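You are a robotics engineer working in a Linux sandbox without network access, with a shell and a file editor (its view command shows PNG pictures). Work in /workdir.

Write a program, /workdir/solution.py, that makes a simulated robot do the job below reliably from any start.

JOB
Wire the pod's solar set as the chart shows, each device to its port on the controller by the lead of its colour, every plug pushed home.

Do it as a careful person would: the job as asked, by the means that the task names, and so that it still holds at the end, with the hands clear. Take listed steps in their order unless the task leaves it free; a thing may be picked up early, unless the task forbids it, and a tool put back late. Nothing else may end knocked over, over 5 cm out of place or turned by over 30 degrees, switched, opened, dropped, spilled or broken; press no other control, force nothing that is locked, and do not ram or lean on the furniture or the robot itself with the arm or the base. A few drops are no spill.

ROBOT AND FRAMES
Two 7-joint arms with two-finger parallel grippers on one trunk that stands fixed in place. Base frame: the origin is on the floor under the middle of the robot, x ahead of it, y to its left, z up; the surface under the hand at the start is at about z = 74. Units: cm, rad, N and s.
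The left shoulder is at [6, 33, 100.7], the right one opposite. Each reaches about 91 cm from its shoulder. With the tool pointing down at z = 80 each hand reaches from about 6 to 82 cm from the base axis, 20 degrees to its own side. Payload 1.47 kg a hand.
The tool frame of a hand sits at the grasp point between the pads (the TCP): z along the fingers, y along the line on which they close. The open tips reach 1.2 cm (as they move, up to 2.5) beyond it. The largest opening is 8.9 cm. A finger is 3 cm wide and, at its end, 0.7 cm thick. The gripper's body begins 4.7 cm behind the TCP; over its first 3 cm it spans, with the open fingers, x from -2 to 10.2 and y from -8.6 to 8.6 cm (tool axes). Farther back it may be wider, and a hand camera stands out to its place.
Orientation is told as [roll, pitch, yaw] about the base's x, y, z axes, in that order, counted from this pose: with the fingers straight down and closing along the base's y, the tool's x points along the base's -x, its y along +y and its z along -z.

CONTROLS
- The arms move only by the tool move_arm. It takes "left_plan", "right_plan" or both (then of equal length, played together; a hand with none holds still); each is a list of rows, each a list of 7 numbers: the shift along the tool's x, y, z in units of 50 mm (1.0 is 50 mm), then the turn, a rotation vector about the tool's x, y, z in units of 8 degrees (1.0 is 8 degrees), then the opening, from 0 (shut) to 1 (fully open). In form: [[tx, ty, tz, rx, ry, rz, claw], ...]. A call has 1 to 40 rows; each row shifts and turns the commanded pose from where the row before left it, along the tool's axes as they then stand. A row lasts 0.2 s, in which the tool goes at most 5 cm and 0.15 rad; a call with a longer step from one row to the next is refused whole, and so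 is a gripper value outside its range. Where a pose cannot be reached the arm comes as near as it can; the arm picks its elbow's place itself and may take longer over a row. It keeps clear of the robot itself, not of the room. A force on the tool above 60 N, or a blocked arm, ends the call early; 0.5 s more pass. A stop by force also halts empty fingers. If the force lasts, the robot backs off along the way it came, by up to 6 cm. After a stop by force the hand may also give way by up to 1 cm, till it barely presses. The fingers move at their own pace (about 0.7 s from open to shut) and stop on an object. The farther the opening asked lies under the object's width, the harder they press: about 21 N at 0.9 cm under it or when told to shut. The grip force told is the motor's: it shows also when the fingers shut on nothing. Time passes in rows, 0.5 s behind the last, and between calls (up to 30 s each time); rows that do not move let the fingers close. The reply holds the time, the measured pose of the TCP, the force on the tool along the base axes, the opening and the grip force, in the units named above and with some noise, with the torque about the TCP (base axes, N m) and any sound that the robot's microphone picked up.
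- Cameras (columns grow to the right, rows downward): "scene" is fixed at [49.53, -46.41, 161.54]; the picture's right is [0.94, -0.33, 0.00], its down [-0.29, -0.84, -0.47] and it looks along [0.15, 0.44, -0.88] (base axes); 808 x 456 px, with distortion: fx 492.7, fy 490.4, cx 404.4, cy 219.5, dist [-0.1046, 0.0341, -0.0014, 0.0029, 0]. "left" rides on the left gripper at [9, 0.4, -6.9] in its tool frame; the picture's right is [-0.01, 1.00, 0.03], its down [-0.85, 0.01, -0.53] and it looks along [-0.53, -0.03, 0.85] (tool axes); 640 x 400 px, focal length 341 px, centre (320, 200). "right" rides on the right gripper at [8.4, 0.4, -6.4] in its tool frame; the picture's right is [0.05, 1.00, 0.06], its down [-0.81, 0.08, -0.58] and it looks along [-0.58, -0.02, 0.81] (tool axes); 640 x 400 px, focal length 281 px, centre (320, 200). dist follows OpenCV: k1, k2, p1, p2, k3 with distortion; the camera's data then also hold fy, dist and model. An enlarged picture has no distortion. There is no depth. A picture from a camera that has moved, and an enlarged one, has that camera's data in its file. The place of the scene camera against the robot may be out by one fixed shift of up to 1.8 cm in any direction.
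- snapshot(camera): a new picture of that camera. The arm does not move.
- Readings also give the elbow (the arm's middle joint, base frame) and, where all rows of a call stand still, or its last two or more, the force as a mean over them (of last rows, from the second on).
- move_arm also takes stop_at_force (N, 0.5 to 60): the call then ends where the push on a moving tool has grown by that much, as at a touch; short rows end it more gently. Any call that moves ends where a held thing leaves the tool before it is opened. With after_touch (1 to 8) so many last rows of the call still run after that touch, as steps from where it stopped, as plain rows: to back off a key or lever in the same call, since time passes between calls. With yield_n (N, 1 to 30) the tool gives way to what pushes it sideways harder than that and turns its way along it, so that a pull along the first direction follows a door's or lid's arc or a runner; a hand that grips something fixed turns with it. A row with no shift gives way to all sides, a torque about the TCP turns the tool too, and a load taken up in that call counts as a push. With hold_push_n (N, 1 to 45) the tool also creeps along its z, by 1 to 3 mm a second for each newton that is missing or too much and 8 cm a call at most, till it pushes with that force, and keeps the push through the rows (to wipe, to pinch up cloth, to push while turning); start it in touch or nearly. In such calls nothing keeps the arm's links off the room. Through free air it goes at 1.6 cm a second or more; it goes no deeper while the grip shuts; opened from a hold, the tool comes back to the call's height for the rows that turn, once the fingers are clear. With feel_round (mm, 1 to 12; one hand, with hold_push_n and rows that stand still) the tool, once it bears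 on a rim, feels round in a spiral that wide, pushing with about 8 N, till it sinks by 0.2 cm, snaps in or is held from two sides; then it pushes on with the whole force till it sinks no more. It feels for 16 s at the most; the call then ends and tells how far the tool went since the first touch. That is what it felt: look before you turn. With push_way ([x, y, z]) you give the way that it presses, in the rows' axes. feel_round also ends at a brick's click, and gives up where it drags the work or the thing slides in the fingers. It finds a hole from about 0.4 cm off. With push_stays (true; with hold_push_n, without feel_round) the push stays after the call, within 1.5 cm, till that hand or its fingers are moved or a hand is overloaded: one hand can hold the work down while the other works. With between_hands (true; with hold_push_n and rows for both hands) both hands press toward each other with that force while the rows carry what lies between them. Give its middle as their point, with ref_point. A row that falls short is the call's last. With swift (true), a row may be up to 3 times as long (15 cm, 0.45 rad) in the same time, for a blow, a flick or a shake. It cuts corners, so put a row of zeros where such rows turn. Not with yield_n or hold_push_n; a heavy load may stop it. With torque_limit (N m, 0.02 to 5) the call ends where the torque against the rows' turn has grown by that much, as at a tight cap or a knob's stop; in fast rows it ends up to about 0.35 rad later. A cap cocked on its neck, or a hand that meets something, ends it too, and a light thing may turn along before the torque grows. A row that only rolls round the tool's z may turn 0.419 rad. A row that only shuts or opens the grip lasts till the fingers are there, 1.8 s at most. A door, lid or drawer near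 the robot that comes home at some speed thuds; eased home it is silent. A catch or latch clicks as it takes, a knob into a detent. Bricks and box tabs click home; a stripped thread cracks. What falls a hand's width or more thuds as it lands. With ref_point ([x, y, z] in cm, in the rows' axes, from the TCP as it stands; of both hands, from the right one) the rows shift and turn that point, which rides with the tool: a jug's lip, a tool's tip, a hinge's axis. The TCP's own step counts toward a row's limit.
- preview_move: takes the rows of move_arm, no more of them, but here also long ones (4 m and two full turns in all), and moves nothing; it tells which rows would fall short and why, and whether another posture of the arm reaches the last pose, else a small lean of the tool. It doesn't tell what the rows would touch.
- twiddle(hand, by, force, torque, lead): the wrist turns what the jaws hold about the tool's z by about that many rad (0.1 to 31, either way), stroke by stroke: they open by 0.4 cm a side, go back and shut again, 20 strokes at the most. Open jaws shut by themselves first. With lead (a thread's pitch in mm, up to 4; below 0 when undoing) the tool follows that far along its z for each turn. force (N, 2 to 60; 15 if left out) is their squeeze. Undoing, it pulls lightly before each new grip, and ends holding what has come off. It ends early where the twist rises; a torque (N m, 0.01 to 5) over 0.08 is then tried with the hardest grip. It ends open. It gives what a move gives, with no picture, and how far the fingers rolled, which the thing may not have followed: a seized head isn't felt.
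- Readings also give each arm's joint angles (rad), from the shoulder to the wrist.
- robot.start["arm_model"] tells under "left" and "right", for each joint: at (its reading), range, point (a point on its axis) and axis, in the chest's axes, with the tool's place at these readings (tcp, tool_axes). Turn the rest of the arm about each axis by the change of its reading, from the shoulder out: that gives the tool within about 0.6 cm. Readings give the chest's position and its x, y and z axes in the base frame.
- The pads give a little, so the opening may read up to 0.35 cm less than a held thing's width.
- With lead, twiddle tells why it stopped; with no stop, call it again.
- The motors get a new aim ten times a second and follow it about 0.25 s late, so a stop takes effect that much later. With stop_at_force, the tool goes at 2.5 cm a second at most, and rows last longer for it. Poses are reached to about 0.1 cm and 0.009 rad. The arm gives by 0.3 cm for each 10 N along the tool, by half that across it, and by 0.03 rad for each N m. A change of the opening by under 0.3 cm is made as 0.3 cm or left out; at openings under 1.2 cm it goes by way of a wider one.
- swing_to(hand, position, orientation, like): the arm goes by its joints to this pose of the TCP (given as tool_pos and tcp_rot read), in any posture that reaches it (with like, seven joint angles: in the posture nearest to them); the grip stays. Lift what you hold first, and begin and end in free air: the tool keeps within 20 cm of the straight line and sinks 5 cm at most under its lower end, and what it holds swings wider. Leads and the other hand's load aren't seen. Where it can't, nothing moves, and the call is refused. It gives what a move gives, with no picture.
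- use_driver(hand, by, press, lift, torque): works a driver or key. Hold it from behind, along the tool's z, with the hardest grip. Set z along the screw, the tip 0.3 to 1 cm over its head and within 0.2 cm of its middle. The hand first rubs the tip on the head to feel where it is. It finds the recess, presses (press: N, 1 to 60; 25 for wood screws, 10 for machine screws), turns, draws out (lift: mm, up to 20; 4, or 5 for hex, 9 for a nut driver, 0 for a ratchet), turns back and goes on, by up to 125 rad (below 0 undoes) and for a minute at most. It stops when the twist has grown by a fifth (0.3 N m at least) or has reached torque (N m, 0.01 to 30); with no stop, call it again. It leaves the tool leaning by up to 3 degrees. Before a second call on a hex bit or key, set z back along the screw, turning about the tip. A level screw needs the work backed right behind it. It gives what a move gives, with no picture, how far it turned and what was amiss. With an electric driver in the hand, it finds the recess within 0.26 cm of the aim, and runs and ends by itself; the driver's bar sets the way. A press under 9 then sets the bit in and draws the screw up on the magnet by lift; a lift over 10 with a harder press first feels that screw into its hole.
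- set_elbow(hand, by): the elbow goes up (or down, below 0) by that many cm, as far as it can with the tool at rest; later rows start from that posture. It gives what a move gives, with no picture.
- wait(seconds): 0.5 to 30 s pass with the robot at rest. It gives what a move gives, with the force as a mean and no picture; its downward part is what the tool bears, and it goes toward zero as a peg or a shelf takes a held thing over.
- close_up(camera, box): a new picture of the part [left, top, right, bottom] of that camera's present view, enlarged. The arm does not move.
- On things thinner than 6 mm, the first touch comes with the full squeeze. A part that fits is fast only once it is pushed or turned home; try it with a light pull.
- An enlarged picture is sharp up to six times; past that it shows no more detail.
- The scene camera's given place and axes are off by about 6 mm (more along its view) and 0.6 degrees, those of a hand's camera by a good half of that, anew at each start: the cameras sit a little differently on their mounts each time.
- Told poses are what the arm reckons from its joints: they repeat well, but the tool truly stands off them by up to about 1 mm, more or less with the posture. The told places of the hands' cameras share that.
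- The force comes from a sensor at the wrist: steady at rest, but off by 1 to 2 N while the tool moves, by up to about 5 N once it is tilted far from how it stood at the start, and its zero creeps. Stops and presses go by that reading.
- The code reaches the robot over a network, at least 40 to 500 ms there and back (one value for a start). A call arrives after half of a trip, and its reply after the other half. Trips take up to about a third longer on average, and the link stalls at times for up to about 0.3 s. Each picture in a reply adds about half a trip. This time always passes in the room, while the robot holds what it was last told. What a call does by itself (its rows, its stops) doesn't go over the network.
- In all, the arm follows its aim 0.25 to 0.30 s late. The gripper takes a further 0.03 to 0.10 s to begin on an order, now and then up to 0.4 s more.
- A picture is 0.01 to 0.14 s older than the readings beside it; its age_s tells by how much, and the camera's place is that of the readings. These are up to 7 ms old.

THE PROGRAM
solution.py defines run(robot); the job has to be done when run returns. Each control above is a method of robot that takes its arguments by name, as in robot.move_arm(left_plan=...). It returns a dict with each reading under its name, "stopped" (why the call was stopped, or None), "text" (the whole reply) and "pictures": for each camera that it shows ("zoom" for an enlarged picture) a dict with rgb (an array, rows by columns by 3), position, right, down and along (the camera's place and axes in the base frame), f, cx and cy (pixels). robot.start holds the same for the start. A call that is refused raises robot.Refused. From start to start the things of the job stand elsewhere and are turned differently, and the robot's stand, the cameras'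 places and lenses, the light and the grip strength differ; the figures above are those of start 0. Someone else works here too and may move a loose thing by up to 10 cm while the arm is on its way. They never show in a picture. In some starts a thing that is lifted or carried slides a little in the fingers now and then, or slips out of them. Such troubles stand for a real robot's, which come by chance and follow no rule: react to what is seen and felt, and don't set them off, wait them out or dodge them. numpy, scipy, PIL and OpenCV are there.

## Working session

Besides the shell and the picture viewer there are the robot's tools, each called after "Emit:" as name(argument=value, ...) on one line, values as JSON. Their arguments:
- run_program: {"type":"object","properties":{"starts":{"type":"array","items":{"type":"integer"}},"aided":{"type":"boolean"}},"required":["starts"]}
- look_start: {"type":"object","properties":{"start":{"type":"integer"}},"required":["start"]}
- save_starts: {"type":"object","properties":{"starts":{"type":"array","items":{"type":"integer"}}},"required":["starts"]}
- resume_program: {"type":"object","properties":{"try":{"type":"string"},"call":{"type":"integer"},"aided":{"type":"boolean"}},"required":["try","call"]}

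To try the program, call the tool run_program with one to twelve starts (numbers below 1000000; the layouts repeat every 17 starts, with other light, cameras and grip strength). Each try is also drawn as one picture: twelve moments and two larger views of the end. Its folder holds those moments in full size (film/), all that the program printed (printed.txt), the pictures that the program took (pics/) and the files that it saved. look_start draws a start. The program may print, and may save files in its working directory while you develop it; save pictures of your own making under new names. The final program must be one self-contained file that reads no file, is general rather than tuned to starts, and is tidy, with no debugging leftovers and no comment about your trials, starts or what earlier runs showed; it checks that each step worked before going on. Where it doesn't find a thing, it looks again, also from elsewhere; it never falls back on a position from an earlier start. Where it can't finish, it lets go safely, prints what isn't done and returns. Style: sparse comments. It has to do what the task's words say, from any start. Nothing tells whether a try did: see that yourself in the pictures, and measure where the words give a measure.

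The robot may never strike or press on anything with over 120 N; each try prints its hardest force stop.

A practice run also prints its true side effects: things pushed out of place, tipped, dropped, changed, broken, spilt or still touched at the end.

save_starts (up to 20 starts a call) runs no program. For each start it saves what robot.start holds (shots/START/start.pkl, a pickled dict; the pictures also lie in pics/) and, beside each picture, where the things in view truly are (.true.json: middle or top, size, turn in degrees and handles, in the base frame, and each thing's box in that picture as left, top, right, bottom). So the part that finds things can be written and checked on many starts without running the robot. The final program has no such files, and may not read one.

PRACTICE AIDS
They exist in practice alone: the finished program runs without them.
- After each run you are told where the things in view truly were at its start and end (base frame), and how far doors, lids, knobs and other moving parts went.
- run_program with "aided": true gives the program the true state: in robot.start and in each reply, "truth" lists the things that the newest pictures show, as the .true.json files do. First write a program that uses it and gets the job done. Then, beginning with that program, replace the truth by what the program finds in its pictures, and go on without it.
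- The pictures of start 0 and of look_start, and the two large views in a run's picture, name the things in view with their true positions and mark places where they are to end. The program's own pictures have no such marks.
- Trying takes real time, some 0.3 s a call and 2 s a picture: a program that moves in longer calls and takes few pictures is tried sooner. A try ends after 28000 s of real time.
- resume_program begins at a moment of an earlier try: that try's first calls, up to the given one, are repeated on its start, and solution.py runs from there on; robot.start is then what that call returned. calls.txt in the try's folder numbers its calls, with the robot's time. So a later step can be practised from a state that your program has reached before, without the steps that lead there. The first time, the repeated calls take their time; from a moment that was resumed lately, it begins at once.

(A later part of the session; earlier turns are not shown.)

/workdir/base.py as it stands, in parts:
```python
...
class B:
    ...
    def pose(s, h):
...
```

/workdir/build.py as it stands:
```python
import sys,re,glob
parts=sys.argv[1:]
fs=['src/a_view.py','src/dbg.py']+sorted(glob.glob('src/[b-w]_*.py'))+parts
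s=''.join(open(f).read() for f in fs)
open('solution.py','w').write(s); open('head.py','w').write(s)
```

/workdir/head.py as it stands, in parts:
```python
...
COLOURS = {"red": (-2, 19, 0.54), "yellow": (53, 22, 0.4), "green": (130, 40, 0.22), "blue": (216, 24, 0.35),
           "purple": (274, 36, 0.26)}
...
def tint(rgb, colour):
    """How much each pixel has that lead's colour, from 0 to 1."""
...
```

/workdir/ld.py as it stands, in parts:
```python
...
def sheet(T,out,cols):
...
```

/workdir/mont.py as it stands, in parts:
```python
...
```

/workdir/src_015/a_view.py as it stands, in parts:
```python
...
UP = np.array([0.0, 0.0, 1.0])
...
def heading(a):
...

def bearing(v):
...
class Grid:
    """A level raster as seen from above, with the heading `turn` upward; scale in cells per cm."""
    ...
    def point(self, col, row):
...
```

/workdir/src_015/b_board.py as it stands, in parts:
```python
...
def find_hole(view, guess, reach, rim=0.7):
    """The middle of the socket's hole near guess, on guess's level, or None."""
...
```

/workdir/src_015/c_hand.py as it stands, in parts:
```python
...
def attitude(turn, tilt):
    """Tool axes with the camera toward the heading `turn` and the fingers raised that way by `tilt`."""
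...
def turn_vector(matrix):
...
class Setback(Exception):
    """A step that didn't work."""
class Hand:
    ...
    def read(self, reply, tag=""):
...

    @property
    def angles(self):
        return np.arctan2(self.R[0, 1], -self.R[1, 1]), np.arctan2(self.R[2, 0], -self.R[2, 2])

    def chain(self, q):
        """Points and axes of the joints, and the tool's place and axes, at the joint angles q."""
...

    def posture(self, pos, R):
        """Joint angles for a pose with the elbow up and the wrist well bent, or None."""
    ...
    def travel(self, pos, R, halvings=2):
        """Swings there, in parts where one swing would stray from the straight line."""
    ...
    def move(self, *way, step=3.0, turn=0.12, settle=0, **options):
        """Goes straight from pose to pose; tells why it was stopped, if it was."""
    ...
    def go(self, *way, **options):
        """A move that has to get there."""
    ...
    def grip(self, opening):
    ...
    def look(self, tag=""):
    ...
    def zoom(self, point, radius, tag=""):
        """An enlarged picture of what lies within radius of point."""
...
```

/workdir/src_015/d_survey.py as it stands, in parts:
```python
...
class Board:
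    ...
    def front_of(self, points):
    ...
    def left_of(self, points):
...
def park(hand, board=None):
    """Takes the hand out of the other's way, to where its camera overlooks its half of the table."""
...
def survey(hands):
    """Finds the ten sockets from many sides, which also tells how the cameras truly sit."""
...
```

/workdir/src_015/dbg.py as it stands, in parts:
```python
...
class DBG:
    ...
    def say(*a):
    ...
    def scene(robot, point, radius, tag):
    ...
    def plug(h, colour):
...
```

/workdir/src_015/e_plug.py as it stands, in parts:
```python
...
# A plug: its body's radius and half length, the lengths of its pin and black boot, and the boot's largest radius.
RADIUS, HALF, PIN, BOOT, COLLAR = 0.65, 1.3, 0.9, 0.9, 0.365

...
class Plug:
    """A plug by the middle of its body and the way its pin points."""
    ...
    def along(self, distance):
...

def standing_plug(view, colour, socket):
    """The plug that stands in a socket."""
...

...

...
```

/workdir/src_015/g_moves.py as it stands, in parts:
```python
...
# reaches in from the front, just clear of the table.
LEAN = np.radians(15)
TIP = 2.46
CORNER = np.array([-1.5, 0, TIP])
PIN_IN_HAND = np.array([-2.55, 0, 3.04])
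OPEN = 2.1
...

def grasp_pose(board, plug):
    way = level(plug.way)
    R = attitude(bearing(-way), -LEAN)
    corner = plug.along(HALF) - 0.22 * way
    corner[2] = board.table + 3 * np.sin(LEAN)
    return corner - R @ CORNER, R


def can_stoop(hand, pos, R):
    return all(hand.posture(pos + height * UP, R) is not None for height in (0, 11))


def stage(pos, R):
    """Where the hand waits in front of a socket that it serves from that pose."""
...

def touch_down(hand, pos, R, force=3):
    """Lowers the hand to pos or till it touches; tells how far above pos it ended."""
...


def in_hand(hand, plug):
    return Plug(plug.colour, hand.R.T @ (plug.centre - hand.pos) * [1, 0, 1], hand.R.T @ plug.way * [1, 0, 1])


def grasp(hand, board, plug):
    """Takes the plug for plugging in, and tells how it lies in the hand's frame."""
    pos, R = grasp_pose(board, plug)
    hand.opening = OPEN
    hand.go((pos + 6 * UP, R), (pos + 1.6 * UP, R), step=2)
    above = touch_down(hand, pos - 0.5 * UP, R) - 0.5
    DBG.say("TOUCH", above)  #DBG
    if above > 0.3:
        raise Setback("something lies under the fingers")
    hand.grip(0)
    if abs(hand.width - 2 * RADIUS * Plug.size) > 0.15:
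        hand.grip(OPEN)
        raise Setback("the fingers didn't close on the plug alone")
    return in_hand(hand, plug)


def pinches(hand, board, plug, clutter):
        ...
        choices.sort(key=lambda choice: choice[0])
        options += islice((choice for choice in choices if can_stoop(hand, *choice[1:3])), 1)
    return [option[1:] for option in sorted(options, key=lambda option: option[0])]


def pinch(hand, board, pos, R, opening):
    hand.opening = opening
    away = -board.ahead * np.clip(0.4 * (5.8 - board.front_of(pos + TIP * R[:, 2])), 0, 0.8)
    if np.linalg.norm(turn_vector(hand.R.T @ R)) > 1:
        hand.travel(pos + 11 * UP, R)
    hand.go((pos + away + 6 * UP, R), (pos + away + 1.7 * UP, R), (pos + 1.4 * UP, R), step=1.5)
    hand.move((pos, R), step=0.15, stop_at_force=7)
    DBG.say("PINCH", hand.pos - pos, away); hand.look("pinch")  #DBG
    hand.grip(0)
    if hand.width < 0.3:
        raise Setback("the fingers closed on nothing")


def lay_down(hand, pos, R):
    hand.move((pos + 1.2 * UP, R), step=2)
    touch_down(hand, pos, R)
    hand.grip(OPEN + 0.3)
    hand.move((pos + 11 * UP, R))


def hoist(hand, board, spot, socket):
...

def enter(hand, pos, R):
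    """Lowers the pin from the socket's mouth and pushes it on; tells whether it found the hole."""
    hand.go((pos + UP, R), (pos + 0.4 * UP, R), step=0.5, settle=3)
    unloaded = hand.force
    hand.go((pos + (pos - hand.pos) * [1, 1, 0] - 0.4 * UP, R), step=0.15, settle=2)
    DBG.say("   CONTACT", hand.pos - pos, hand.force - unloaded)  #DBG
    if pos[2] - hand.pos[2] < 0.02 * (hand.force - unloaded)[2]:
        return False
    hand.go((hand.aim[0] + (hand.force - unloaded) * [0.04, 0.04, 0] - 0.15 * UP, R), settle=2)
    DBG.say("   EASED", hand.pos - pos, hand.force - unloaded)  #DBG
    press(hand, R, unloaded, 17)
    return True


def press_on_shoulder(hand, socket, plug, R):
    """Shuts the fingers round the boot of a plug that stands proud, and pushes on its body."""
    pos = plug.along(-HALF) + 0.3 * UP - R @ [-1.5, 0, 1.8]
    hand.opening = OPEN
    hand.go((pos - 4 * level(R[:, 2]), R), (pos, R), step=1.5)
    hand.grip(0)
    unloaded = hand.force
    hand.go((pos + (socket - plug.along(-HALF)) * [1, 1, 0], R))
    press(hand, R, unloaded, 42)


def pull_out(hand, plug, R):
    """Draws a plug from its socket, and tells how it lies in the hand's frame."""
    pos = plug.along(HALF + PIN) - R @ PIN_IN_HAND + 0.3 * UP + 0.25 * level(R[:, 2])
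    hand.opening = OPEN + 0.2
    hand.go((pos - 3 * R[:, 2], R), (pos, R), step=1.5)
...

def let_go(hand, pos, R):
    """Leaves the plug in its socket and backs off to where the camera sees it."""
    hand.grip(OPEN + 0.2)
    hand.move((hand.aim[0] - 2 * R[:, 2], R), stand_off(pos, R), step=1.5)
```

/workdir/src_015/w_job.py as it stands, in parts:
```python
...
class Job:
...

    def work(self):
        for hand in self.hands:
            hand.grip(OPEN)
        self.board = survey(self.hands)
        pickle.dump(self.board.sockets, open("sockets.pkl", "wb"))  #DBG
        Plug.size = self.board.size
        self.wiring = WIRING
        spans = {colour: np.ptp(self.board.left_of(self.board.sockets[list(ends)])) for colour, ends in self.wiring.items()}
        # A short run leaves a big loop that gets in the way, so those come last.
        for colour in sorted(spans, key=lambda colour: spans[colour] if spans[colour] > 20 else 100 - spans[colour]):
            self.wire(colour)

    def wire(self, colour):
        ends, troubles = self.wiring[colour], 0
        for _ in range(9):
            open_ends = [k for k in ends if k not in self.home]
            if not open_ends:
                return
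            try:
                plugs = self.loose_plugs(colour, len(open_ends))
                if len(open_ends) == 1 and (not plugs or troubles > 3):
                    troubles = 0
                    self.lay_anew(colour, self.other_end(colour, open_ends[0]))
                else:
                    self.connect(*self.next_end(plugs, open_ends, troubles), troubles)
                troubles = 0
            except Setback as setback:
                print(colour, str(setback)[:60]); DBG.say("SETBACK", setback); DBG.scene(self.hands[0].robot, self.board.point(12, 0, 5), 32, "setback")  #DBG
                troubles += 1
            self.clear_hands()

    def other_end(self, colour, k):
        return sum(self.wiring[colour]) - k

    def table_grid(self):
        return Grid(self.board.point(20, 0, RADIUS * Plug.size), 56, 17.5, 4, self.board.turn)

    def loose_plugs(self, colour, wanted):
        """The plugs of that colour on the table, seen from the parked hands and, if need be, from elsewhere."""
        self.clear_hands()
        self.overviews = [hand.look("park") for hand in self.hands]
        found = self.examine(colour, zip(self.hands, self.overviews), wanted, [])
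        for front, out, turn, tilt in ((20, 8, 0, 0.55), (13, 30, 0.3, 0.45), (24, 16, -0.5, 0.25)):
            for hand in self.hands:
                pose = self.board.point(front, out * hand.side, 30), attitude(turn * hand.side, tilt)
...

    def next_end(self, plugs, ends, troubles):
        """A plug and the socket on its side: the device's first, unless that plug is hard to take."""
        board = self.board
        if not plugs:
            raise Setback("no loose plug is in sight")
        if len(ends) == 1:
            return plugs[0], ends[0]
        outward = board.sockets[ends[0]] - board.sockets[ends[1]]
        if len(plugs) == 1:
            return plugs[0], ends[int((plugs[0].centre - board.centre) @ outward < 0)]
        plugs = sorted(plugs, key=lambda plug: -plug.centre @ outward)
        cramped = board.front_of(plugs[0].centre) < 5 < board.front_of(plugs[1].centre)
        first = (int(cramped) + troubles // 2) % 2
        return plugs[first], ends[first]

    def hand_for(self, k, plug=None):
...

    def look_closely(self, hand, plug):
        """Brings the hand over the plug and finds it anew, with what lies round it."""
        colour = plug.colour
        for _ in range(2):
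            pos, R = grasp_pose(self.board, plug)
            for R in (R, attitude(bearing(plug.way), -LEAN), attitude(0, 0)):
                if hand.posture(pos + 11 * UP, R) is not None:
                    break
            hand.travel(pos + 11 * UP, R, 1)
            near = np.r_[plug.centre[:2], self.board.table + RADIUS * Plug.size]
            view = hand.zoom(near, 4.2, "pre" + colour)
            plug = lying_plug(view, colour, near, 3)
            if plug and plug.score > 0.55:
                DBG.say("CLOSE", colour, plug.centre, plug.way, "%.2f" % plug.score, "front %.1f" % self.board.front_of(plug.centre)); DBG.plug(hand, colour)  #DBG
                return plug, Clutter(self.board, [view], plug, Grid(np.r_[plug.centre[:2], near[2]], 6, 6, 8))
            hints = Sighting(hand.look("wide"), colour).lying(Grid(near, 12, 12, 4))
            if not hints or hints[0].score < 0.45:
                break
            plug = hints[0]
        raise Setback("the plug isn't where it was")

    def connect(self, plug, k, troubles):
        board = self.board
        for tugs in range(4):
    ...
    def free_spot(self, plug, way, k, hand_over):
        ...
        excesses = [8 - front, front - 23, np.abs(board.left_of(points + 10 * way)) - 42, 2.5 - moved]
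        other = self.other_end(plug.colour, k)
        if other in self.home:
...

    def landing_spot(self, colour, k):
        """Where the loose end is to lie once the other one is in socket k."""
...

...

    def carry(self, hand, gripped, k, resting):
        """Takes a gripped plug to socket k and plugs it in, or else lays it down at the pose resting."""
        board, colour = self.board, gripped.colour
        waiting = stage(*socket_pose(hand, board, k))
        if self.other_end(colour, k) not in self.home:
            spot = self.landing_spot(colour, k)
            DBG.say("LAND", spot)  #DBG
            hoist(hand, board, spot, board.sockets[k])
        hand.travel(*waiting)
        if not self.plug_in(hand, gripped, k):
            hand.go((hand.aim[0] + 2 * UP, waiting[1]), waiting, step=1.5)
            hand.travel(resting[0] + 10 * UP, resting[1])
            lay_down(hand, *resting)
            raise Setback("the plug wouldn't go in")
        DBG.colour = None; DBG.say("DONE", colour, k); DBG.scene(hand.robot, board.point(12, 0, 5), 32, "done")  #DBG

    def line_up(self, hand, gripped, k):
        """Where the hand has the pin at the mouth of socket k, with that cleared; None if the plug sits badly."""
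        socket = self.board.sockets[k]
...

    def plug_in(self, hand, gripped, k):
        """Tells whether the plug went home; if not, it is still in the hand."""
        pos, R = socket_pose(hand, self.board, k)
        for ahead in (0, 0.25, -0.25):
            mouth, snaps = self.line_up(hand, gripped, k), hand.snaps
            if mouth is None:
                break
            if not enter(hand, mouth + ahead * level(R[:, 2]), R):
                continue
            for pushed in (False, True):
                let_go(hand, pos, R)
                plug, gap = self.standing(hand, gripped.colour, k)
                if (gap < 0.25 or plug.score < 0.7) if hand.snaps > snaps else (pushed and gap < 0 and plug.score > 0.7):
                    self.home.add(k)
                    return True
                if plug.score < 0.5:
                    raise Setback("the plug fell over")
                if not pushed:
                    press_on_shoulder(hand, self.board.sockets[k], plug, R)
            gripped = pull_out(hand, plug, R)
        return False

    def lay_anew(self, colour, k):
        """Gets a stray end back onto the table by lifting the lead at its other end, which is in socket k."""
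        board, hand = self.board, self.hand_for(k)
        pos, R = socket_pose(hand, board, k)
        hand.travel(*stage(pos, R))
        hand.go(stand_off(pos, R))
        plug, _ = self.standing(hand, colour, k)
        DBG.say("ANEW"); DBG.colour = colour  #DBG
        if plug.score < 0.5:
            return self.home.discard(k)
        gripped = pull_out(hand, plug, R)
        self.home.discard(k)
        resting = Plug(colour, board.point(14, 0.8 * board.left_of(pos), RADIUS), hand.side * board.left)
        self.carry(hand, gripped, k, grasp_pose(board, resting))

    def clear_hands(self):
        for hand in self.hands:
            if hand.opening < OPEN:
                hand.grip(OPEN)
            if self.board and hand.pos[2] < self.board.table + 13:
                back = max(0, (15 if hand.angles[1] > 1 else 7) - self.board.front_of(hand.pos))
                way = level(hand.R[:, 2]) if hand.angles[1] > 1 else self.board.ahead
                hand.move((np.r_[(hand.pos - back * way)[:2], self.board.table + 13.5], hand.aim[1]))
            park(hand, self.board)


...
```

```bash
cd /workdir && python3 - <<'EOF'
import re
def sub(path, old, new, n=1):
    s=open(path).read(); assert s.count(old)>=1, (path, old); open(path,'w').write(s.replace(old,new,n))
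sub('src/e_plug.py','0.65, 1.3, 0.9, 0.9, 0.365','0.65, 1.33, 0.87, 0.9, 0.365')
g='src/g_moves.py'
sub(g,'np.radians(15)','np.radians(10)')
sub(g,'[-2.55, 0, 3.04]','[-2.65, 0, 2.5]')
s=open(g).read()
def replace_def(s,name,new):
    m=re.search(r'^def %s\(.*?(?=^\n\n|\Z)'%name,s,re.S|re.M); assert m,name
    return s[:m.start()]+new.lstrip('\n')+s[m.end():]
s=replace_def(s,'grasp_pose','''
def grasp_pose(board, plug):
    """The pose with the fingertips on the table and their corners just behind the front of the plug's body."""
    tilt = np.clip(-np.arcsin(plug.way[2]), -0.15, 0.6) - LEAN
    R = attitude(bearing(-plug.way), tilt)
    corner, square = plug.along(HALF - 0.25), np.cross(plug.way, R[:, 1])
    corner += square * (board.table + 3 * max(0, -np.sin(tilt)) - corner[2]) / square[2]
    return corner - R @ CORNER, R


def hover(pos, R):
    return pos - 11 * R[:, 2], R
''')
s=replace_def(s,'can_stoop','''
def can_stoop(hand, pos, R):
    postures = (hand.posture(*pose) for pose in ((pos, R), hover(pos, R)))
    return all(q is not None and abs(q[6]) < 2.75 for q in postures)
''')
s=replace_def(s,'touch_down','''
def stoop(hand, pos, R, opening, via):
    """Brings the open fingers to just above the pose."""
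    hand.opening = opening
    if np.linalg.norm(turn_vector(hand.R.T @ R)) > 1:
        hand.travel(*hover(pos, R))
    hand.go(*[(pos + offset, R) for offset in via], step=1.5)
''')
s=replace_def(s,'in_hand','''
def in_hand(hand, plug):
    return Plug(plug.colour, hand.R.T @ (plug.centre - hand.pos) * [1, 0, 1], hand.R.T @ plug.way * [1, 0, 1])


def upright(gripped, R):
    """The attitude, headed like R, that points the gripped plug down."""
    return attitude(bearing(R[:, 2]), np.clip(np.arctan2(-gripped.way[0], gripped.way[2]), 1.05, 1.45))
''')
s=replace_def(s,'grasp','''
def grasp(hand, board, plug):
    """Takes the plug for plugging in, and tells how it lies in the hand's frame."""
    pos, R = grasp_pose(board, plug)
    stoop(hand, pos, R, OPEN, [6 * UP, 1.6 * UP])
    hand.move((pos - 0.5 * UP, R), step=0.1, stop_at_force=3)
    DBG.say("TOUCH", hand.pos - pos)  #DBG
    if hand.pos[2] > pos[2] + 0.3:
        raise Setback("something lies under the fingers")
    hand.grip(0)
    if abs(hand.width - 2 * RADIUS * Plug.size) > 0.15:
        raise Setback("the fingers didn't close on the plug alone")
    return in_hand(hand, plug)
''')
s=replace_def(s,'pinch','''
def pinch(hand, board, pos, R, opening):
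    away = -board.ahead * np.clip(0.4 * (5.8 - board.front_of(pos + TIP * R[:, 2])), 0, 0.8)
    stoop(hand, pos, R, opening, [away + 6 * UP, away + 1.7 * UP, 1.4 * UP])
    hand.move((pos, R), step=0.15, stop_at_force=7)
    DBG.say("PINCH", hand.pos - pos, away); hand.look("pinch")  #DBG
    hand.grip(0)
    if not hand.holding:
        raise Setback("the fingers closed on nothing")
''')
s=replace_def(s,'lay_down','''
def lay_down(hand, pos, R):
    hand.move((pos + 1.2 * UP, R), step=2)
    hand.move((pos, R), step=0.1, stop_at_force=3)
    hand.grip(OPEN + 0.3)
    hand.move((pos + 11 * UP, R))
''')
s=replace_def(s,'press','''
def press(hand, R, unloaded, limits):
    """Pushes down till the plug has snapped in and is borne firmly; tells whether it gave way.

    The limits are the greatest loads before and after it begins to give way."""
    start, snaps = hand.pos, hand.snaps
    # The arm gives forward under the load, so the aim goes back as it goes down.
    down = -UP - 0.35 * level(R[:, 2])
    for _ in range(14):
        snapped = hand.snaps > snaps
        sideways = (start - hand.pos) * [1, 1, 0]
        stopped = hand.move((hand.aim[0] + sideways + 0.4 * down, R @ hand.R.T @ hand.aim[1]), step=0.15, settle=2)
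        DBG.say("   PRESS", hand.pos - start, hand.force - unloaded)  #DBG
        load, sunk = (hand.force - unloaded)[2], start[2] - hand.pos[2]
        if stopped or sunk > 1.3 or (snapped and load > 10) or (hand.snaps == snaps and load > limits[int(sunk > 0.06)]):
            break
    return sunk > 0.06


def unload(hand):
    hand.move((hand.pos, hand.R), step=0.5, settle=2)
''')
s=replace_def(s,'enter','''
def enter(hand, pos, R):
    """Lowers the pin from the socket's mouth and pushes it on; tells whether it found the hole."""
    hand.go((pos + UP, R), (pos + 0.4 * UP, R), step=0.5, settle=3)
    unloaded, snaps = hand.force, hand.snaps
    hand.go((pos + (pos - hand.pos) * [1, 1, 0] - 0.4 * UP, R), step=0.15, settle=2)
    DBG.say("   CONTACT", hand.pos - pos, hand.force - unloaded)  #DBG
    if pos[2] - hand.pos[2] < 0.015 * (hand.force - unloaded)[2]:
        return False
    hand.go((hand.aim[0] + (hand.force - unloaded) * [0.04, 0.04, 0] - 0.15 * UP, R), settle=2)
    DBG.say("   EASED", hand.pos - pos, hand.force - unloaded)  #DBG
    gave_way = press(hand, R, unloaded, (10, 17))
    unload(hand)
    return gave_way or hand.snaps > snaps
''')
s=replace_def(s,'press_on_shoulder','''
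def press_on_shoulder(hand, socket, plug, R):
    """Shuts the fingers round the boot of a plug that stands proud and pushes on its body, rocking it if it jams."""
    pos = plug.along(-HALF) + 0.3 * UP - R @ [-1.5, 0, 1.8]
    hand.opening = OPEN
    hand.go((pos - 4 * level(R[:, 2]), R), (pos, R), step=1.5)
    hand.grip(0)
    unloaded, snaps = hand.force, hand.snaps
    hand.move((pos + (socket - plug.along(-HALF)) * [1, 1, 0], R))
    press(hand, R, unloaded, (40, 40))
    if hand.snaps == snaps:
        DBG.say("ROCK")  #DBG
        hand.move(*[(hand.aim[0] + 0.5 * heading(a), hand.aim[1]) for a in range(7)], hand.aim, step=0.2)
    unload(hand)
''')
s=replace_def(s,'let_go','''
def let_go(hand, pos, R):
    """Leaves the plug in its socket and backs off to where the camera sees it."""
    hand.grip(OPEN + 0.2)
    hand.move((hand.aim[0] - 2 * hand.R[:, 2], hand.aim[1]), stand_off(pos, R), step=1.5)
''')
s=s.replace('''        options += islice((choice for choice in choices if can_stoop(hand, *choice[1:3])), 1)
''','''        options += islice((choice for choice in choices if can_stoop(hand, *choice[1:3])), 1)
''')
open(g,'w').write(s)
sub('src/c_hand.py','''    def chain(self, q):''','''    @property
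    def holding(self):
        return self.opening == 0 and self.width > 0.3

    def chain(self, q):''')
EOF
grep -n "touch_down" src/*.py; ./seg 015_start34 40 60; ./seg 015_start36 505 520
```

```text
[40] HINT blue [ 53.24 -33.23  74.68] 0.87 1.00
[41] HINT blue [64.84 12.9  74.68] 0.69 0.98
[42] swing R [ 46.72 -29.65  97.4 ] [36.9  9.5] F [-0.2 -0.1  0.1] w 2.07 0.1
[43] swing R [ 53.43 -32.46  87.77] [ 75.7 -15. ] F [-0.1  0.  -0.1] w 2.07 0.0
[44] CLOSE blue [ 53.21 -33.44  74.61] [-0.24 -0.97  0.03] 0.98 front 13.0
[44]    TRUE [53.3, -33.4, 74.7] tilt 90 [74.0, 75.4] in tool [ 2.47  0.13 12.87]
[44] PLAN right 8    0
[45]  R [ 53.44 -32.46  78.39] [ 75.7 -15. ] F [ 0.6 -0.2  0. ] w 2.07 0.0
[46]  R [ 53.47 -32.44  76.87] [ 75.9 -15. ] F [ 0.2 -0.3  0.8] w 2.07 0.1
[46]      > stopped in row 17 (right hand): the force on the tool changed by as much as was asked; the commanded pose now lies on the row's line, as far along as the tool got
[47]  R [ 53.47 -32.42  76.98] [ 75.9 -15. ] F [ 0.2 -0.5  0.4] w 2.07 0.0
[47] TOUCH 0.0790405113314705
[48]  R [ 53.47 -32.42  76.98] [ 75.9 -15. ] F [ 0.1 -0.4  0.3] w 1.29 23.0
[48]    TRUE [53.2, -33.4, 74.7] tilt 90 [74.0, 75.4] in tool [-0.39 -0.02  2.47]
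[49]  R [ 53.24 -32.5   86.84] [ 75.7 -15. ] F [ 0.  -0.3 -0.3] w 1.29 23.1
[49]    TRUE [53.0, -33.4, 84.6] tilt 90 [83.9, 85.2] in tool [-0.32 -0.01  2.4 ]
[49] LAND [44.96  3.01 74.68]
[50]  R [ 53.09 -29.99 127.02] [ 0.3 46.2] F [-0.5  0.  -0.8] w 1.29 23.2
[50]    TRUE [54.6, -30.0, 125.1] tilt 29 [122.9, 127.4] in tool [-0.34  0.02  2.42]
[52]  R [ 41.75   2.92 126.95] [ 0.4 46.1] F [-0.4  0.2 -0.9] w 1.29 22.6
[52]    TRUE [43.3, 2.9, 125.0] tilt 29 [122.8, 127.3] in tool [-0.33  0.03  2.47]
[54]  R [ 47.67  -5.16 102.94] [ 0.4 46.2] F [-0.7  0.1 -0.7] w 1.29 23.2
[54]    TRUE [49.2, -5.2, 101.0] tilt 29 [98.8, 103.3] in tool [-0.34  0.05  2.45]
[55] swing R [ 51.29 -14.45  94.5 ] [-22.1  50.1] F [-0.3 -0.2 -0.1] w 1.29 22.5
[55]    TRUE [52.7, -15.4, 92.7] tilt 27 [90.3, 95.0] in tool [-0.34  0.04  2.45]
[56] swing R [ 54.88 -23.74  86.1 ] [-14.1  74.9] F [-0.6 -0.1 -0.4] w 1.29 22.8
[56]    TRUE [57.1, -24.3, 85.1] tilt 1 [82.9, 87.3] in tool [-0.37  0.    2.47]
[57]  R [ 64.57 -26.22  83.1 ] [-14.3  74.9] F [-0.7  0.  -0.6] w 1.29 23.0
[57]    TRUE [66.8, -26.8, 82.1] tilt 1 [79.9, 84.4] in tool [-0.36  0.01  2.49]
[58] HELD 0.84 [-0.4   0.    2.56] [-0.03 -0.   -0.03] [-0.01  0.   -0.02] hole None
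[58]    TRUE [66.8, -26.8, 82.1] tilt 1 [79.9, 84.4] in tool [-0.36  0.01  2.49]
[59]  R [ 64.62 -26.15  81.57] [-14.4  74.9] F [-0.6 -0.3 -0.9] w 1.29 23.1
[59]    TRUE [66.8, -26.7, 80.6] tilt 1 [78.4, 82.8] in tool [-0.35 -0.01  2.42]
[60]  R [ 64.59 -26.12  80.87] [-14.4  75. ] F [-1.  -0.2  1.7] w 1.29 23.2
[60]    TRUE [66.8, -26.7, 79.9] tilt 1 [77.7, 82.1] in tool [-0.35  0.01  2.46]
[60]    CONTACT [-0.01  0.03 -0.24] [-0.4  0.1  2.6]
[506]  R [ 43.32 -27.34 127.25] [ 0.  45.5] F [ 0.8 -0.1 -0.8] w 1.33 23.8
[506]    TRUE [44.9, -27.4, 125.4] tilt 31 [123.1, 127.6] in tool [-0.21  0.06  2.42]
[508]  R [ 48.52 -18.9  103.25] [ 0.  45.6] F [ 0.6 -0.3 -0.3] w 1.28 23.4
[508]    TRUE [50.2, -18.9, 101.3] tilt 34 [99.1, 103.5] in tool [-0.22 -0.    2.56]
[509] swing R [51.92 -6.73 94.74] [-8.7 42.8] F [ 0.4 -0.1 -0.7] w 1.28 24.0
[509]    TRUE [53.4, -7.4, 92.8] tilt 39 [90.5, 95.0] in tool [-0.2   0.05  2.52]
[510] swing R [55.25  5.35 86.3 ] [-5.8 75.1] F [1.5 0.  0. ] w 1.28 23.4
[510]    TRUE [57.7, 5.1, 85.4] tilt 5 [83.1, 87.7] in tool [-0.23  0.    2.61]
[511]  R [65.23  4.27 83.34] [-5.8 75.1] F [1.2 0.4 0.4] w 1.28 23.4
[511]    TRUE [67.7, 4.0, 82.4] tilt 5 [80.2, 84.7] in tool [-0.27  0.02  2.64]
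[512] HELD 0.87 [-0.39 -0.    2.55] [0.05 0.02 0.06] [-0.02  0.01 -0.1 ] hole [-0.04 -0.02  0.  ]
[512]    TRUE [67.7, 4.0, 82.4] tilt 5 [80.2, 84.7] in tool [-0.27  0.02  2.64]
[513]  R [65.23  4.29 81.7 ] [-5.9 75.1] F [1.1 0.3 0.2] w 1.28 24.2
[513]    TRUE [67.7, 4.0, 80.8] tilt 5 [78.5, 83.1] in tool [-0.23  0.04  2.63]
[514]  R [65.25  4.28 80.92] [-5.8 75.2] F [0.4 0.1 2.7] w 1.28 23.6
[514]    TRUE [67.7, 4.0, 80.0] tilt 5 [77.8, 82.3] in tool [-0.26  0.03  2.62]
[514]    CONTACT [-0.03 -0.   -0.33] [-0.7 -0.2  2.5]
[515]  R [65.25  4.28 80.88] [-5.8 75.2] F [0.1 0.  3.6] w 1.28 24.0
[515]    TRUE [67.7, 4.0, 80.0] tilt 6 [77.7, 82.3] in tool [-0.22  0.03  2.61]
[515]    EASED [-0.03 -0.   -0.37] [-1.  -0.3  3.4]
[516]  R [65.31  4.29 80.84] [-6.  75.4] F [0.8 0.  6.6] w 1.28 23.7
[516]    TRUE [67.7, 4.0, 80.0] tilt 6 [77.7, 82.3] in tool [-0.21  0.04  2.54]
[516]    PRESS [ 0.06  0.01 -0.04] [-0.3 -0.3  6.4]
[517]  R [65.18  4.34 80.69] [-6.3 75.3] F [ 0.6 -0.7  9.4] w 1.25 24.3
[517]    TRUE [67.7, 4.0, 79.9] tilt 6 [77.6, 82.2] in tool [-0.12  0.07  2.66]
[517]    PRESS [-0.07  0.06 -0.19] [-0.5 -1.   9.2]
[518]  R [64.91  4.3  80.1 ] [-5.8 74.6] F [1.  0.  1.1] w 0.0 19.3
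[518]      > stopped in row 5 (right hand): the held thing left the tool; the commanded pose is now the measured one
[518]    TRUE [68.1, 4.5, 80.0] tilt 21 [77.6, 82.4] in tool [ 0.74 -0.52  3.07]
[518]    PRESS [-0.34  0.02 -0.78] [-0.1 -0.3  0.9]
[519]  R [64.91  4.3  80.1 ] [-5.9 74.5] F [0.8 0.2 0.5] w 0.0 20.0
[519]    TRUE [68.1, 4.5, 80.0] tilt 21 [77.6, 82.4] in tool [ 0.75 -0.53  3.06]
[520]  R [64.92  4.29 80.13] [-6.  74.6] F [ 1.6 -0.3  0.7] w 2.29 0.1
```

```bash
cd /workdir && cat > edit.py <<'EOF'
import re
def sub(path, old, new, n=1):
    s=open(path).read(); assert s.count(old)>=1, (path, old); open(path,'w').write(s.replace(old,new,n))
def rdef(path,name,new):
    s=open(path).read()
    m=re.search(r'^def %s\(.*?(?=^\n\n|\Z)'%name,s,re.S|re.M); assert m,name
    open(path,'w').write(s[:m.start()]+new.lstrip('\n')+s[m.end():])
def rmeth(path,name,new):
    s=open(path).read()
    m=re.search(r'^    def %s\(.*?(?=^\n    (?:def |@)|^\n\n|\Z)'%name,s,re.S|re.M); assert m,name
    open(path,'w').write(s[:m.start()]+new.lstrip('\n')+s[m.end():])
EOF
python3 - <<'EOF'
from edit import *
w='src/w_job.py'
rmeth(w,'work','''
    def work(self):
        for hand in self.hands:
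            hand.grip(OPEN)
        self.board = survey(self.hands)
        pickle.dump(self.board.sockets, open("sockets.pkl", "wb"))  #DBG
        Plug.size = self.board.size
        self.wiring = WIRING
        spans = {colour: np.ptp(self.board.left_of(self.board.sockets[list(ends)])) for colour, ends in self.wiring.items()}
        for _ in range(3):
            # A short run leaves a big loop that gets in the way, so those come last.
            for colour in sorted(spans, key=lambda colour: spans[colour] if spans[colour] > 20 else 100 - spans[colour]):
                self.wire(colour)
            self.inspect(range(10))
            if len(self.home) == 10:
                return
''')
rmeth(w,'wire','''
    def wire(self, colour):
        troubles = 0
        for _ in range(8):
            if not self.open_ends(colour):
                return
            try:
                self.advance(colour, troubles)
                troubles = 0
            except Setback as setback:
                print(colour, str(setback)[:60]); DBG.say("SETBACK", setback); DBG.colour = None; DBG.scene(self.hands[0].robot, self.board.point(12, 0, 5), 32, "setback")  #DBG
                troubles += 1

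    def advance(self, colour, troubles):
        """Plugs in one end of the lead, or does what has to be done before."""
        ends = self.open_ends(colour)
        plugs = self.loose_plugs(colour, len(ends))
        if len(plugs) < len(ends):
            self.inspect(self.wiring[colour])
            if self.open_ends(colour) != ends:
                return
        if len(ends) == 1 and (not plugs or troubles > 3):
            self.lay_anew(self.other_end(ends[0]))
        else:
            self.connect(*self.next_end(plugs, ends, troubles), troubles)

    def open_ends(self, colour):
        return [k for k in self.wiring[colour] if k not in self.home]

    def colour_of(self, k):
        return next(colour for colour, ends in self.wiring.items() if k in ends)
''')
rmeth(w,'other_end','''
    def other_end(self, k):
        return sum(self.wiring[self.colour_of(k)]) - k
''')
sub(w,'self.other_end(plug.colour, k)','self.other_end(k)')
rmeth(w,'next_end','''
    def next_end(self, plugs, ends, troubles):
        """A plug and its socket. The device's end comes first as a rule, since the other then lands mid-table."""
        if not plugs:
            raise Setback("no loose plug is in sight")

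        def trouble_with(plug):
            distance = np.linalg.norm(plug.centre - self.board.sockets[ends[0]])
            return distance + 50 * (not self.hand_for(ends[0], plug) or self.board.front_of(plug.centre) < 5)

        choice = troubles // 2 % len(plugs)
        plug = sorted(plugs, key=trouble_with)[choice]
        to_device = (choice == 0 and len(plugs) == 2) or self.hand_for(ends[0], plug)
        return plug, ends[0 if to_device else -1]
''')
rmeth(w,'look_closely','''
    def look_closely(self, hand, plug):
        """Brings the hand over the plug and finds it anew, with what lies round it."""
        colour = plug.colour
        for looks_left in (2, 1, 0):
            pos, R = grasp_pose(self.board, plug)
            for R in (R, attitude(bearing(plug.way), -LEAN), attitude(0, 0)):
                if hand.posture(*hover(pos, R)) is not None:
                    break
            hand.travel(*hover(pos, R), 1)
            near = np.r_[plug.centre[:2], self.board.table + RADIUS * Plug.size]
            view = hand.zoom(near, 4.2, "pre" + colour)
            expected, plug = plug, lying_plug(view, colour, near, 3)
            if plug and plug.score > 0.55:
                DBG.say("CLOSE", colour, plug.centre, plug.way, "%.2f" % plug.score, "front %.1f" % self.board.front_of(plug.centre)); DBG.plug(hand, colour)  #DBG
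                if plug.way @ expected.way > 0.97 or not looks_left:
                    return plug, Clutter(self.board, [view], plug, Grid(np.r_[plug.centre[:2], near[2]], 6, 6, 8))
            else:
                plug = next(iter(Sighting(hand.look("wide"), colour).lying(Grid(near, 12, 12, 4))), None)
                if not plug or plug.score < 0.45:
                    break
        raise Setback("the plug isn't where it was")
''')
rmeth(w,'landing_spot','''
    def landing_spot(self, hand, k):
        """Where the loose end is to lie once the other one is in socket k."""
        board, socket = self.board, self.board.sockets[k]
        points, room = self.room(Plug(self.colour_of(k), socket, -UP))
        front, away = board.front_of(points), np.linalg.norm(points - socket, axis=2)
        cost = 0.3 * np.abs(away - TRAILING) + 0.08 * np.abs(board.left_of(points))
        cost += np.clip([12 - front, front - 24, np.abs(hand.side * points[..., 1] - 12) - 20], 0, None).sum(0)
        cost -= np.mean([np.minimum(room(points + a * (points - socket)), 4) for a in (-0.1, 0, 0.1)], 0)
        return points[np.unravel_index(cost.argmin(), cost.shape)]
''')
rmeth(w,'carry','''
    def carry(self, hand, gripped, k, resting):
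        """Takes a gripped plug to socket k and plugs it in, or else lays it down at the pose resting."""
        board = self.board
        try:
            if self.other_end(k) not in self.home:
                DBG.say("LAND", self.landing_spot(hand, k))  #DBG
                hoist(hand, board, self.landing_spot(hand, k), board.sockets[k])
            hand.travel(*stage(*socket_pose(hand, board, k)))
            self.plug_in(hand, gripped, k)
        except Setback:
            if hand.holding:
                withdraw(hand, board)
                hand.travel(resting[0] + 10 * UP, resting[1])
                lay_down(hand, *resting)
            raise
        DBG.colour = None; DBG.say("DONE", gripped.colour, k); DBG.scene(hand.robot, board.point(12, 0, 5), 32, "done")  #DBG
''')
rmeth(w,'line_up','''
    def line_up(self, hand, gripped, k, stroke):
        """The pose with the pin at the mouth of socket k, from which it first sweeps any cable by that stroke."""
        socket = self.board.sockets[k]
        R = upright(gripped, socket_pose(hand, self.board, k)[1])
        mouth = socket - R @ gripped.along(HALF + PIN)
        for swept in (False, True):
            hand.go((mouth + 2 * UP, R), step=1.5, settle=2)
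            guess = Plug(gripped.colour, hand.pos + hand.R @ gripped.centre, hand.R @ gripped.way)
            view = hand.zoom(guess.along(0.6), 2.4, "held" + guess.colour)
            plug, hole = held_plug(view, guess, hand.R[:, 1]), find_hole(view, socket, 0.4, 0.5)
            DBG.say("HELD %.2f" % plug.score, gripped.centre, hand.R.T @ (plug.centre - guess.centre), hand.R.T @ (plug.way + UP), "hole", hole if hole is None else hole - socket); DBG.plug(hand, plug.colour)  #DBG
            R = upright(in_hand(hand, plug), R)
            if plug.score < 0.5 or np.linalg.norm(plug.centre - guess.centre) > 0.4 or (R @ hand.R.T @ plug.way)[2] > -0.99:
                raise Setback("the plug sits badly in the fingers")
            mouth = (socket if hole is None else hole) - R @ hand.R.T @ (plug.along(HALF + PIN) - hand.pos)
            if swept or not covered(view, plug, socket, R):
                return mouth, R
            DBG.say("SWEEP", stroke)  #DBG
            sweep(hand, mouth, R, stroke * self.board.ahead)
''')
rmeth(w,'standing','''
    def standing(self, hand, k):
        """The plug in socket k, and how far it stands proud."""
        socket, colour = self.board.sockets[k], self.colour_of(k)
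        plug = standing_plug(hand.zoom(socket + 1.5 * UP, 3, "out" + colour), colour, socket)
        DBG.say("STAND %d %.2f gap %.2f" % (k, plug.score, plug.along(SEAT)[2] - socket[2]), plug.way); DBG.plug(hand, colour)  #DBG
        return plug, plug.along(SEAT)[2] - socket[2]
''')
rmeth(w,'plug_in','''
    def plug_in(self, hand, gripped, k):
        for ahead, stroke in ((0, 2.4), (0.2, -3.2), (-0.2, 2.4)):
            (mouth, R), snaps = self.line_up(hand, gripped, k, stroke), hand.snaps
            if enter(hand, mouth + ahead * level(R[:, 2]), R):
                let_go(hand, *socket_pose(hand, self.board, k))
                stuck = self.push_home(hand, k, hand.snaps > snaps)
                if k in self.home:
                    return
                if not stuck:
                    raise Setback("the plug fell over")
                gripped = pull_out(hand, stuck, socket_pose(hand, self.board, k)[1])
        raise Setback("the plug wouldn't go in")

    def push_home(self, hand, k, snapped):
        """Notes whether a plug is home in socket k, if need be after one more push; returns a plug that stays proud."""
        (pos, R), snaps = socket_pose(hand, self.board, k), hand.snaps
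        self.home.discard(k)
        for pushed in (False, True):
            plug, proud = self.standing(hand, k)
            if plug.score < 0.5:
                return None
            if (proud < 0.3 or plug.score < 0.7) if snapped or hand.snaps > snaps else (pushed and proud < 0.14):
                return self.home.add(k)
            if not pushed:
                press_on_shoulder(hand, self.board.sockets[k], plug, R)
                let_go(hand, pos, R)
        return plug

    def face(self, k):
        """Brings a hand before socket k, and returns it."""
        self.clear_hands()
        hand = self.hand_for(k)
        pose = socket_pose(hand, self.board, k)
        hand.travel(*stage(*pose))
        hand.go(stand_off(*pose))
        return hand

    def replug(self, hand, plug, k):
        board = self.board
        self.home.discard(k)
        gripped = pull_out(hand, plug, socket_pose(hand, board, k)[1])
        resting = Plug(plug.colour, board.point(14, 0.8 * board.left_of(plug.centre), RADIUS), hand.side * board.left)
        self.carry(hand, gripped, k, grasp_pose(board, resting))
''')
rmeth(w,'lay_anew','''
    def lay_anew(self, k):
        """Gets a stray end back onto the table by lifting the lead at its other end, which is in socket k."""
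        hand = self.face(k)
        plug, _ = self.standing(hand, k)
        DBG.say("ANEW"); DBG.colour = plug.colour  #DBG
        self.home.discard(k)
        if plug.score > 0.5:
            self.replug(hand, plug, k)

    def inspect(self, sockets):
        """Looks at these sockets, and sees to those that aren't as they were thought to be."""
        board, doubtful, post = self.board, [], None
        for k in sorted(sockets, key=lambda k: board.left_of(board.sockets[k])):
            left = board.left_of(board.sockets[k])
            hand, out = self.hands[int(left < -2)], 4 if abs(left) < 12 else 24
            if post != (hand, out):
                if not post or post[0] is not hand:
                    self.clear_hands()
                hand.travel(board.point(13, out * hand.side, 13.5), attitude(0.015 * out * hand.side, 0.85))
                post = hand, out
            plug, proud = self.standing(hand, k)
            if (plug.score < 0.7 or proud > 0.17) if k in self.home else plug.score > 0.5:
                doubtful.append(k)
        for k in doubtful:
            DBG.say("DOUBT", k)  #DBG
            hand = self.face(k)
            stuck = self.push_home(hand, k, False)
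            if stuck:
                self.replug(hand, stuck, k)
''')
rmeth(w,'clear_hands','''
    def clear_hands(self):
        for hand in self.hands:
            if hand.opening < OPEN:
                hand.grip(OPEN)
            if self.board:
                withdraw(hand, self.board)
            park(hand, self.board)
''')
open('src/g_moves.py','a').write('''

def withdraw(hand, board):
    """Takes the hand up and away from the board."""
    if hand.pos[2] < board.table + 13:
        reaching_in = hand.angles[1] > 1
        back = max(0, (15 if reaching_in else 7) - board.front_of(hand.pos))
        away = hand.pos - back * (level(hand.R[:, 2]) if reaching_in else board.ahead)
        hand.move((hand.aim[0] + 2 * hand.holding * UP, hand.aim[1]), (np.r_[away[:2], board.table + 13.5], hand.aim[1]))
''')
sub('src/e_plug.py','''0.65, 1.33, 0.87, 0.9, 0.365
''','''0.65, 1.33, 0.87, 0.9, 0.365
# How far the middle of a plug that is home stands above the socket's hole.
SEAT = 1.21
''')
EOF
sed -n '/^def run/,$p' src/w_job.py; ls runs/012_start46/*chart*
```

```text
def run(robot):
    robot = Counted(robot)  #DBG
    job = Job(robot)
    try:  #DBG
        job.work()
    except Exception:  #DBG
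        import traceback; DBG.say(traceback.format_exc()); print("CRASH", traceback.format_exc()[-200:]); return  #DBG
    print(sorted(job.home))
    DBG.scene(robot, job.board.point(5, 0, 5), 30, "end")  #DBG
    for hand in job.hands:  #DBG
        for out, ks in ((4, (0, 1, 2) if hand.side > 0 else (3, 4)), (24, (5, 6) if hand.side > 0 else (7, 8, 9))):  #DBG
            try: hand.travel(job.board.point(13, out * hand.side, 13), attitude(0.015 * out * hand.side, 0.85))  #DBG
            except Setback: continue  #DBG
            for k in ks: job.standing(hand, [c for c in WIRING if k in WIRING[c]][0], k)  #DBG
        park(hand, job.board)  #DBG
runs/012_start46/p0046_left_chart.pkl
runs/012_start46/p0046_left_chart.png
runs/012_start46/p0047_left_chartz.pkl
runs/012_start46/p0047_left_chartz.png
runs/012_start46/p0050_right_chart.pkl
runs/012_start46/p0050_right_chart.png
runs/012_start46/p0051_right_chartz.pkl
runs/012_start46/p0051_right_chartz.png
```

```bash
cd /workdir && python3 - <<'EOF'
from edit import *
w='src/w_job.py'
sub(w,'''            if plug.score < 0.5:
                return None
            if (proud < 0.3 or plug.score < 0.7) if snapped or hand.snaps > snaps else (pushed and proud < 0.14):
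                return self.home.add(k)
''','''            snapped |= hand.snaps > snaps
            if (proud < 0.3 or plug.score < 0.7) if snapped else (pushed and proud < 0.14 and plug.score > 0.7):
                self.home.add(k)
            if k in self.home or plug.score < 0.5:
                return None
''')
sub(w,'''            self.inspect(range(10))
            if len(self.home) == 10:
                return
''','''            if self.attempt(self.inspect, range(10)) and len(self.home) == 10:
                return

    def attempt(self, step, *arguments):
        try:
            step(*arguments)
            return True
        except Setback as setback:
            print("Setback:", setback)
            DBG.say("SETBACK", setback); DBG.colour = None; DBG.scene(self.hands[0].robot, self.board.point(12, 0, 5), 32, "setback")  #DBG
            return False
''')
rmeth(w,'wire','''
    def wire(self, colour):
        troubles = 0
        for _ in range(8):
            if self.open_ends(colour):
                troubles = 0 if self.attempt(self.advance, colour, troubles) else troubles + 1
''')
EOF
python3 mont.py v/a.png 2 1 runs/012_start46/*chart*.png runs/011_start36/*left_chart*.png
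```

```text
(no output)
```

View /workdir/v/a.png

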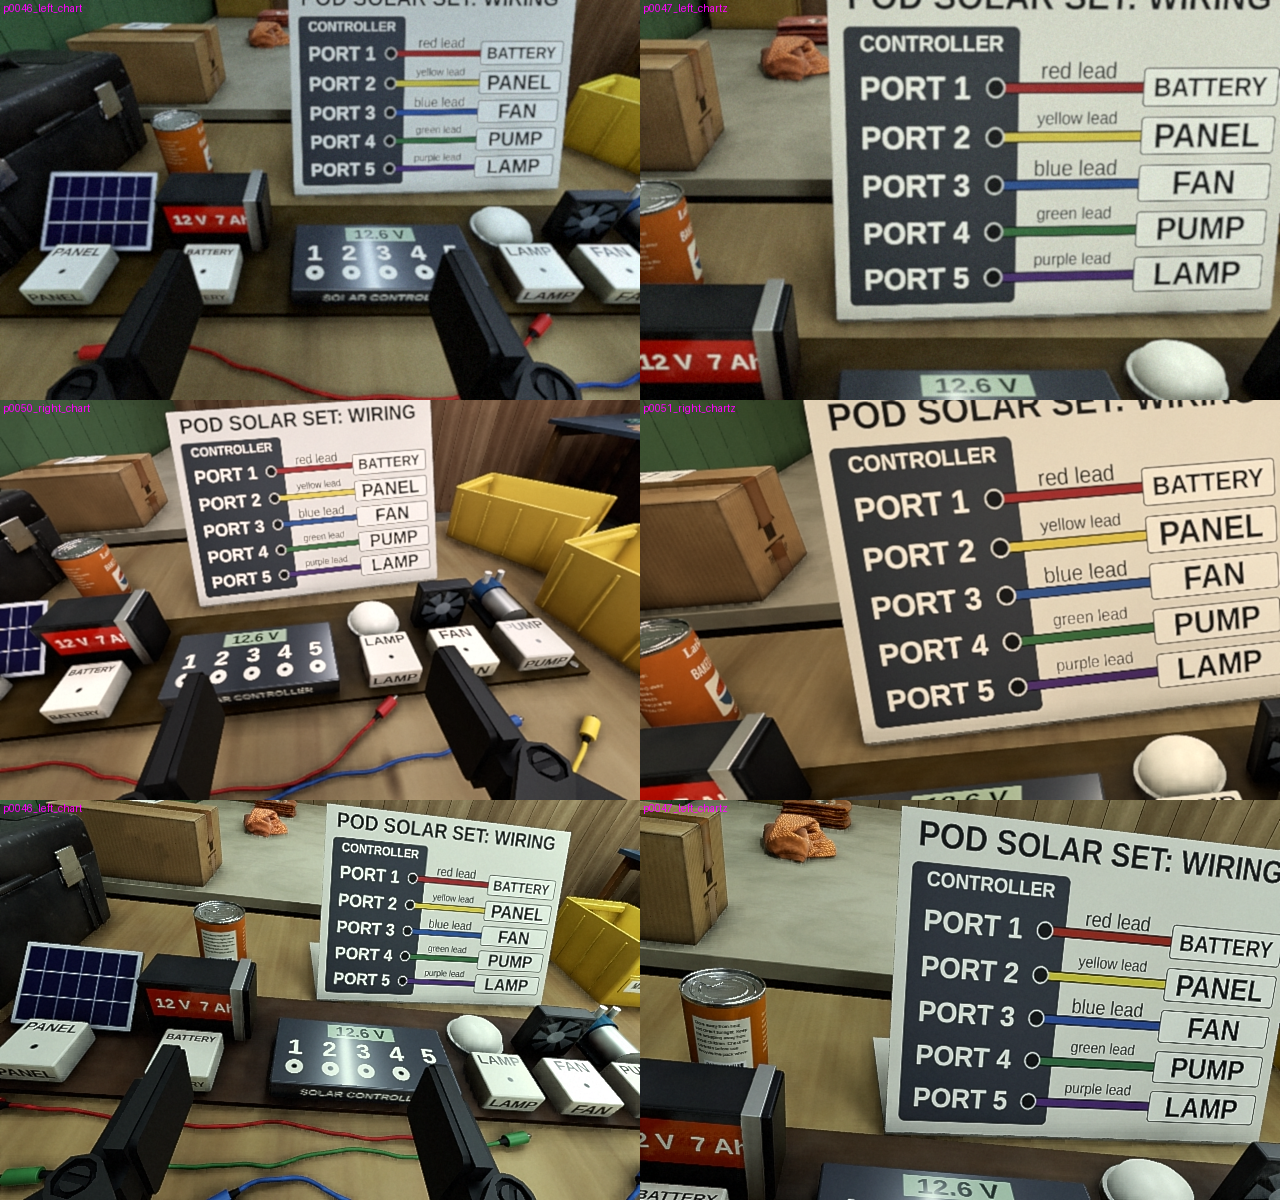

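```bash
cd /workdir && cat > src/f_chart.py <<'EOF'


def coloured_strokes(rgb):
    """Thin, nearly level strokes in the leads' colours, each as its colour and its two ends."""
    strokes = []
    for colour in COLOURS:
        strength = tint(rgb, colour) * np.ptp(rgb, axis=2)
        thin = strength - 2 * ndimage.grey_opening(strength, (13, 1)) > 12
        labels, _ = ndimage.label(ndimage.binary_opening(thin, np.ones((1, 9))))
        for rows, cols in ndimage.value_indices(labels, ignore_value=0).values():
            if np.ptp(cols) > 30:
                ends = np.array([cols.min(), cols.max()])
                strokes.append((colour, np.c_[ends, np.polyval(np.polyfit(cols, rows, 1), ends)]))
    return strokes


def chart_lines(rgb):
    """The colours and ends of the chart's five lines from the top down, or None."""
    strokes, best = coloured_strokes(rgb), (0.12, None)
    ends = np.array([stroke[1] for stroke in strokes])
    for top, bottom in product(ends, repeat=2):
        length = top[1, 0] - top[0, 0]
        if 0.9 < (bottom - top)[:, 1].mean() / length < 2:
            miss = np.linalg.norm(ends[:, None] - np.linspace(top, bottom, 5), axis=3).mean(2) / length
            colours = [strokes[i][0] for i in miss.argmin(0)]
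            if len(set(colours)) == 5 and miss.min(0).mean() < best[0]:
                best = miss.min(0).mean(), (colours, ends[miss.argmin(0)])
    return best[1]
EOF
python3 build.py; cat > t_chart.py <<'EOF'
import glob,pickle,numpy as np,cv2
import head as H, ld
T=[];bad=[]
for f in sorted(glob.glob('runs/01[12]_*/*_chart.png')):
    v,d=ld.load(f); r=H.chart_lines(v.rgb)
    if r is None or r[0]!=['red','yellow','blue','green','purple']:
        print(f,r and r[0],[(c,int(e[1,0]-e[0,0])) for c,e in H.coloured_strokes(v.rgb)]); bad.append(v.rgb); continue
    model=np.array([[(0,20+40*i),(100,20+40*i)] for i in range(5)],np.float32)
    M,_=cv2.findHomography(r[1].reshape(-1,2),model.reshape(-1,2))
    T.append(cv2.warpPerspective(v.rgb,M,(230,200)))
ld.sheet(T,'v/a.png',7)
if bad: ld.sheet(bad[:4],'v/b.png',2)
EOF
python3 t_chart.py; python3 -c "import scipy;print(scipy.__version__)"
```

```text
1.16.1
```

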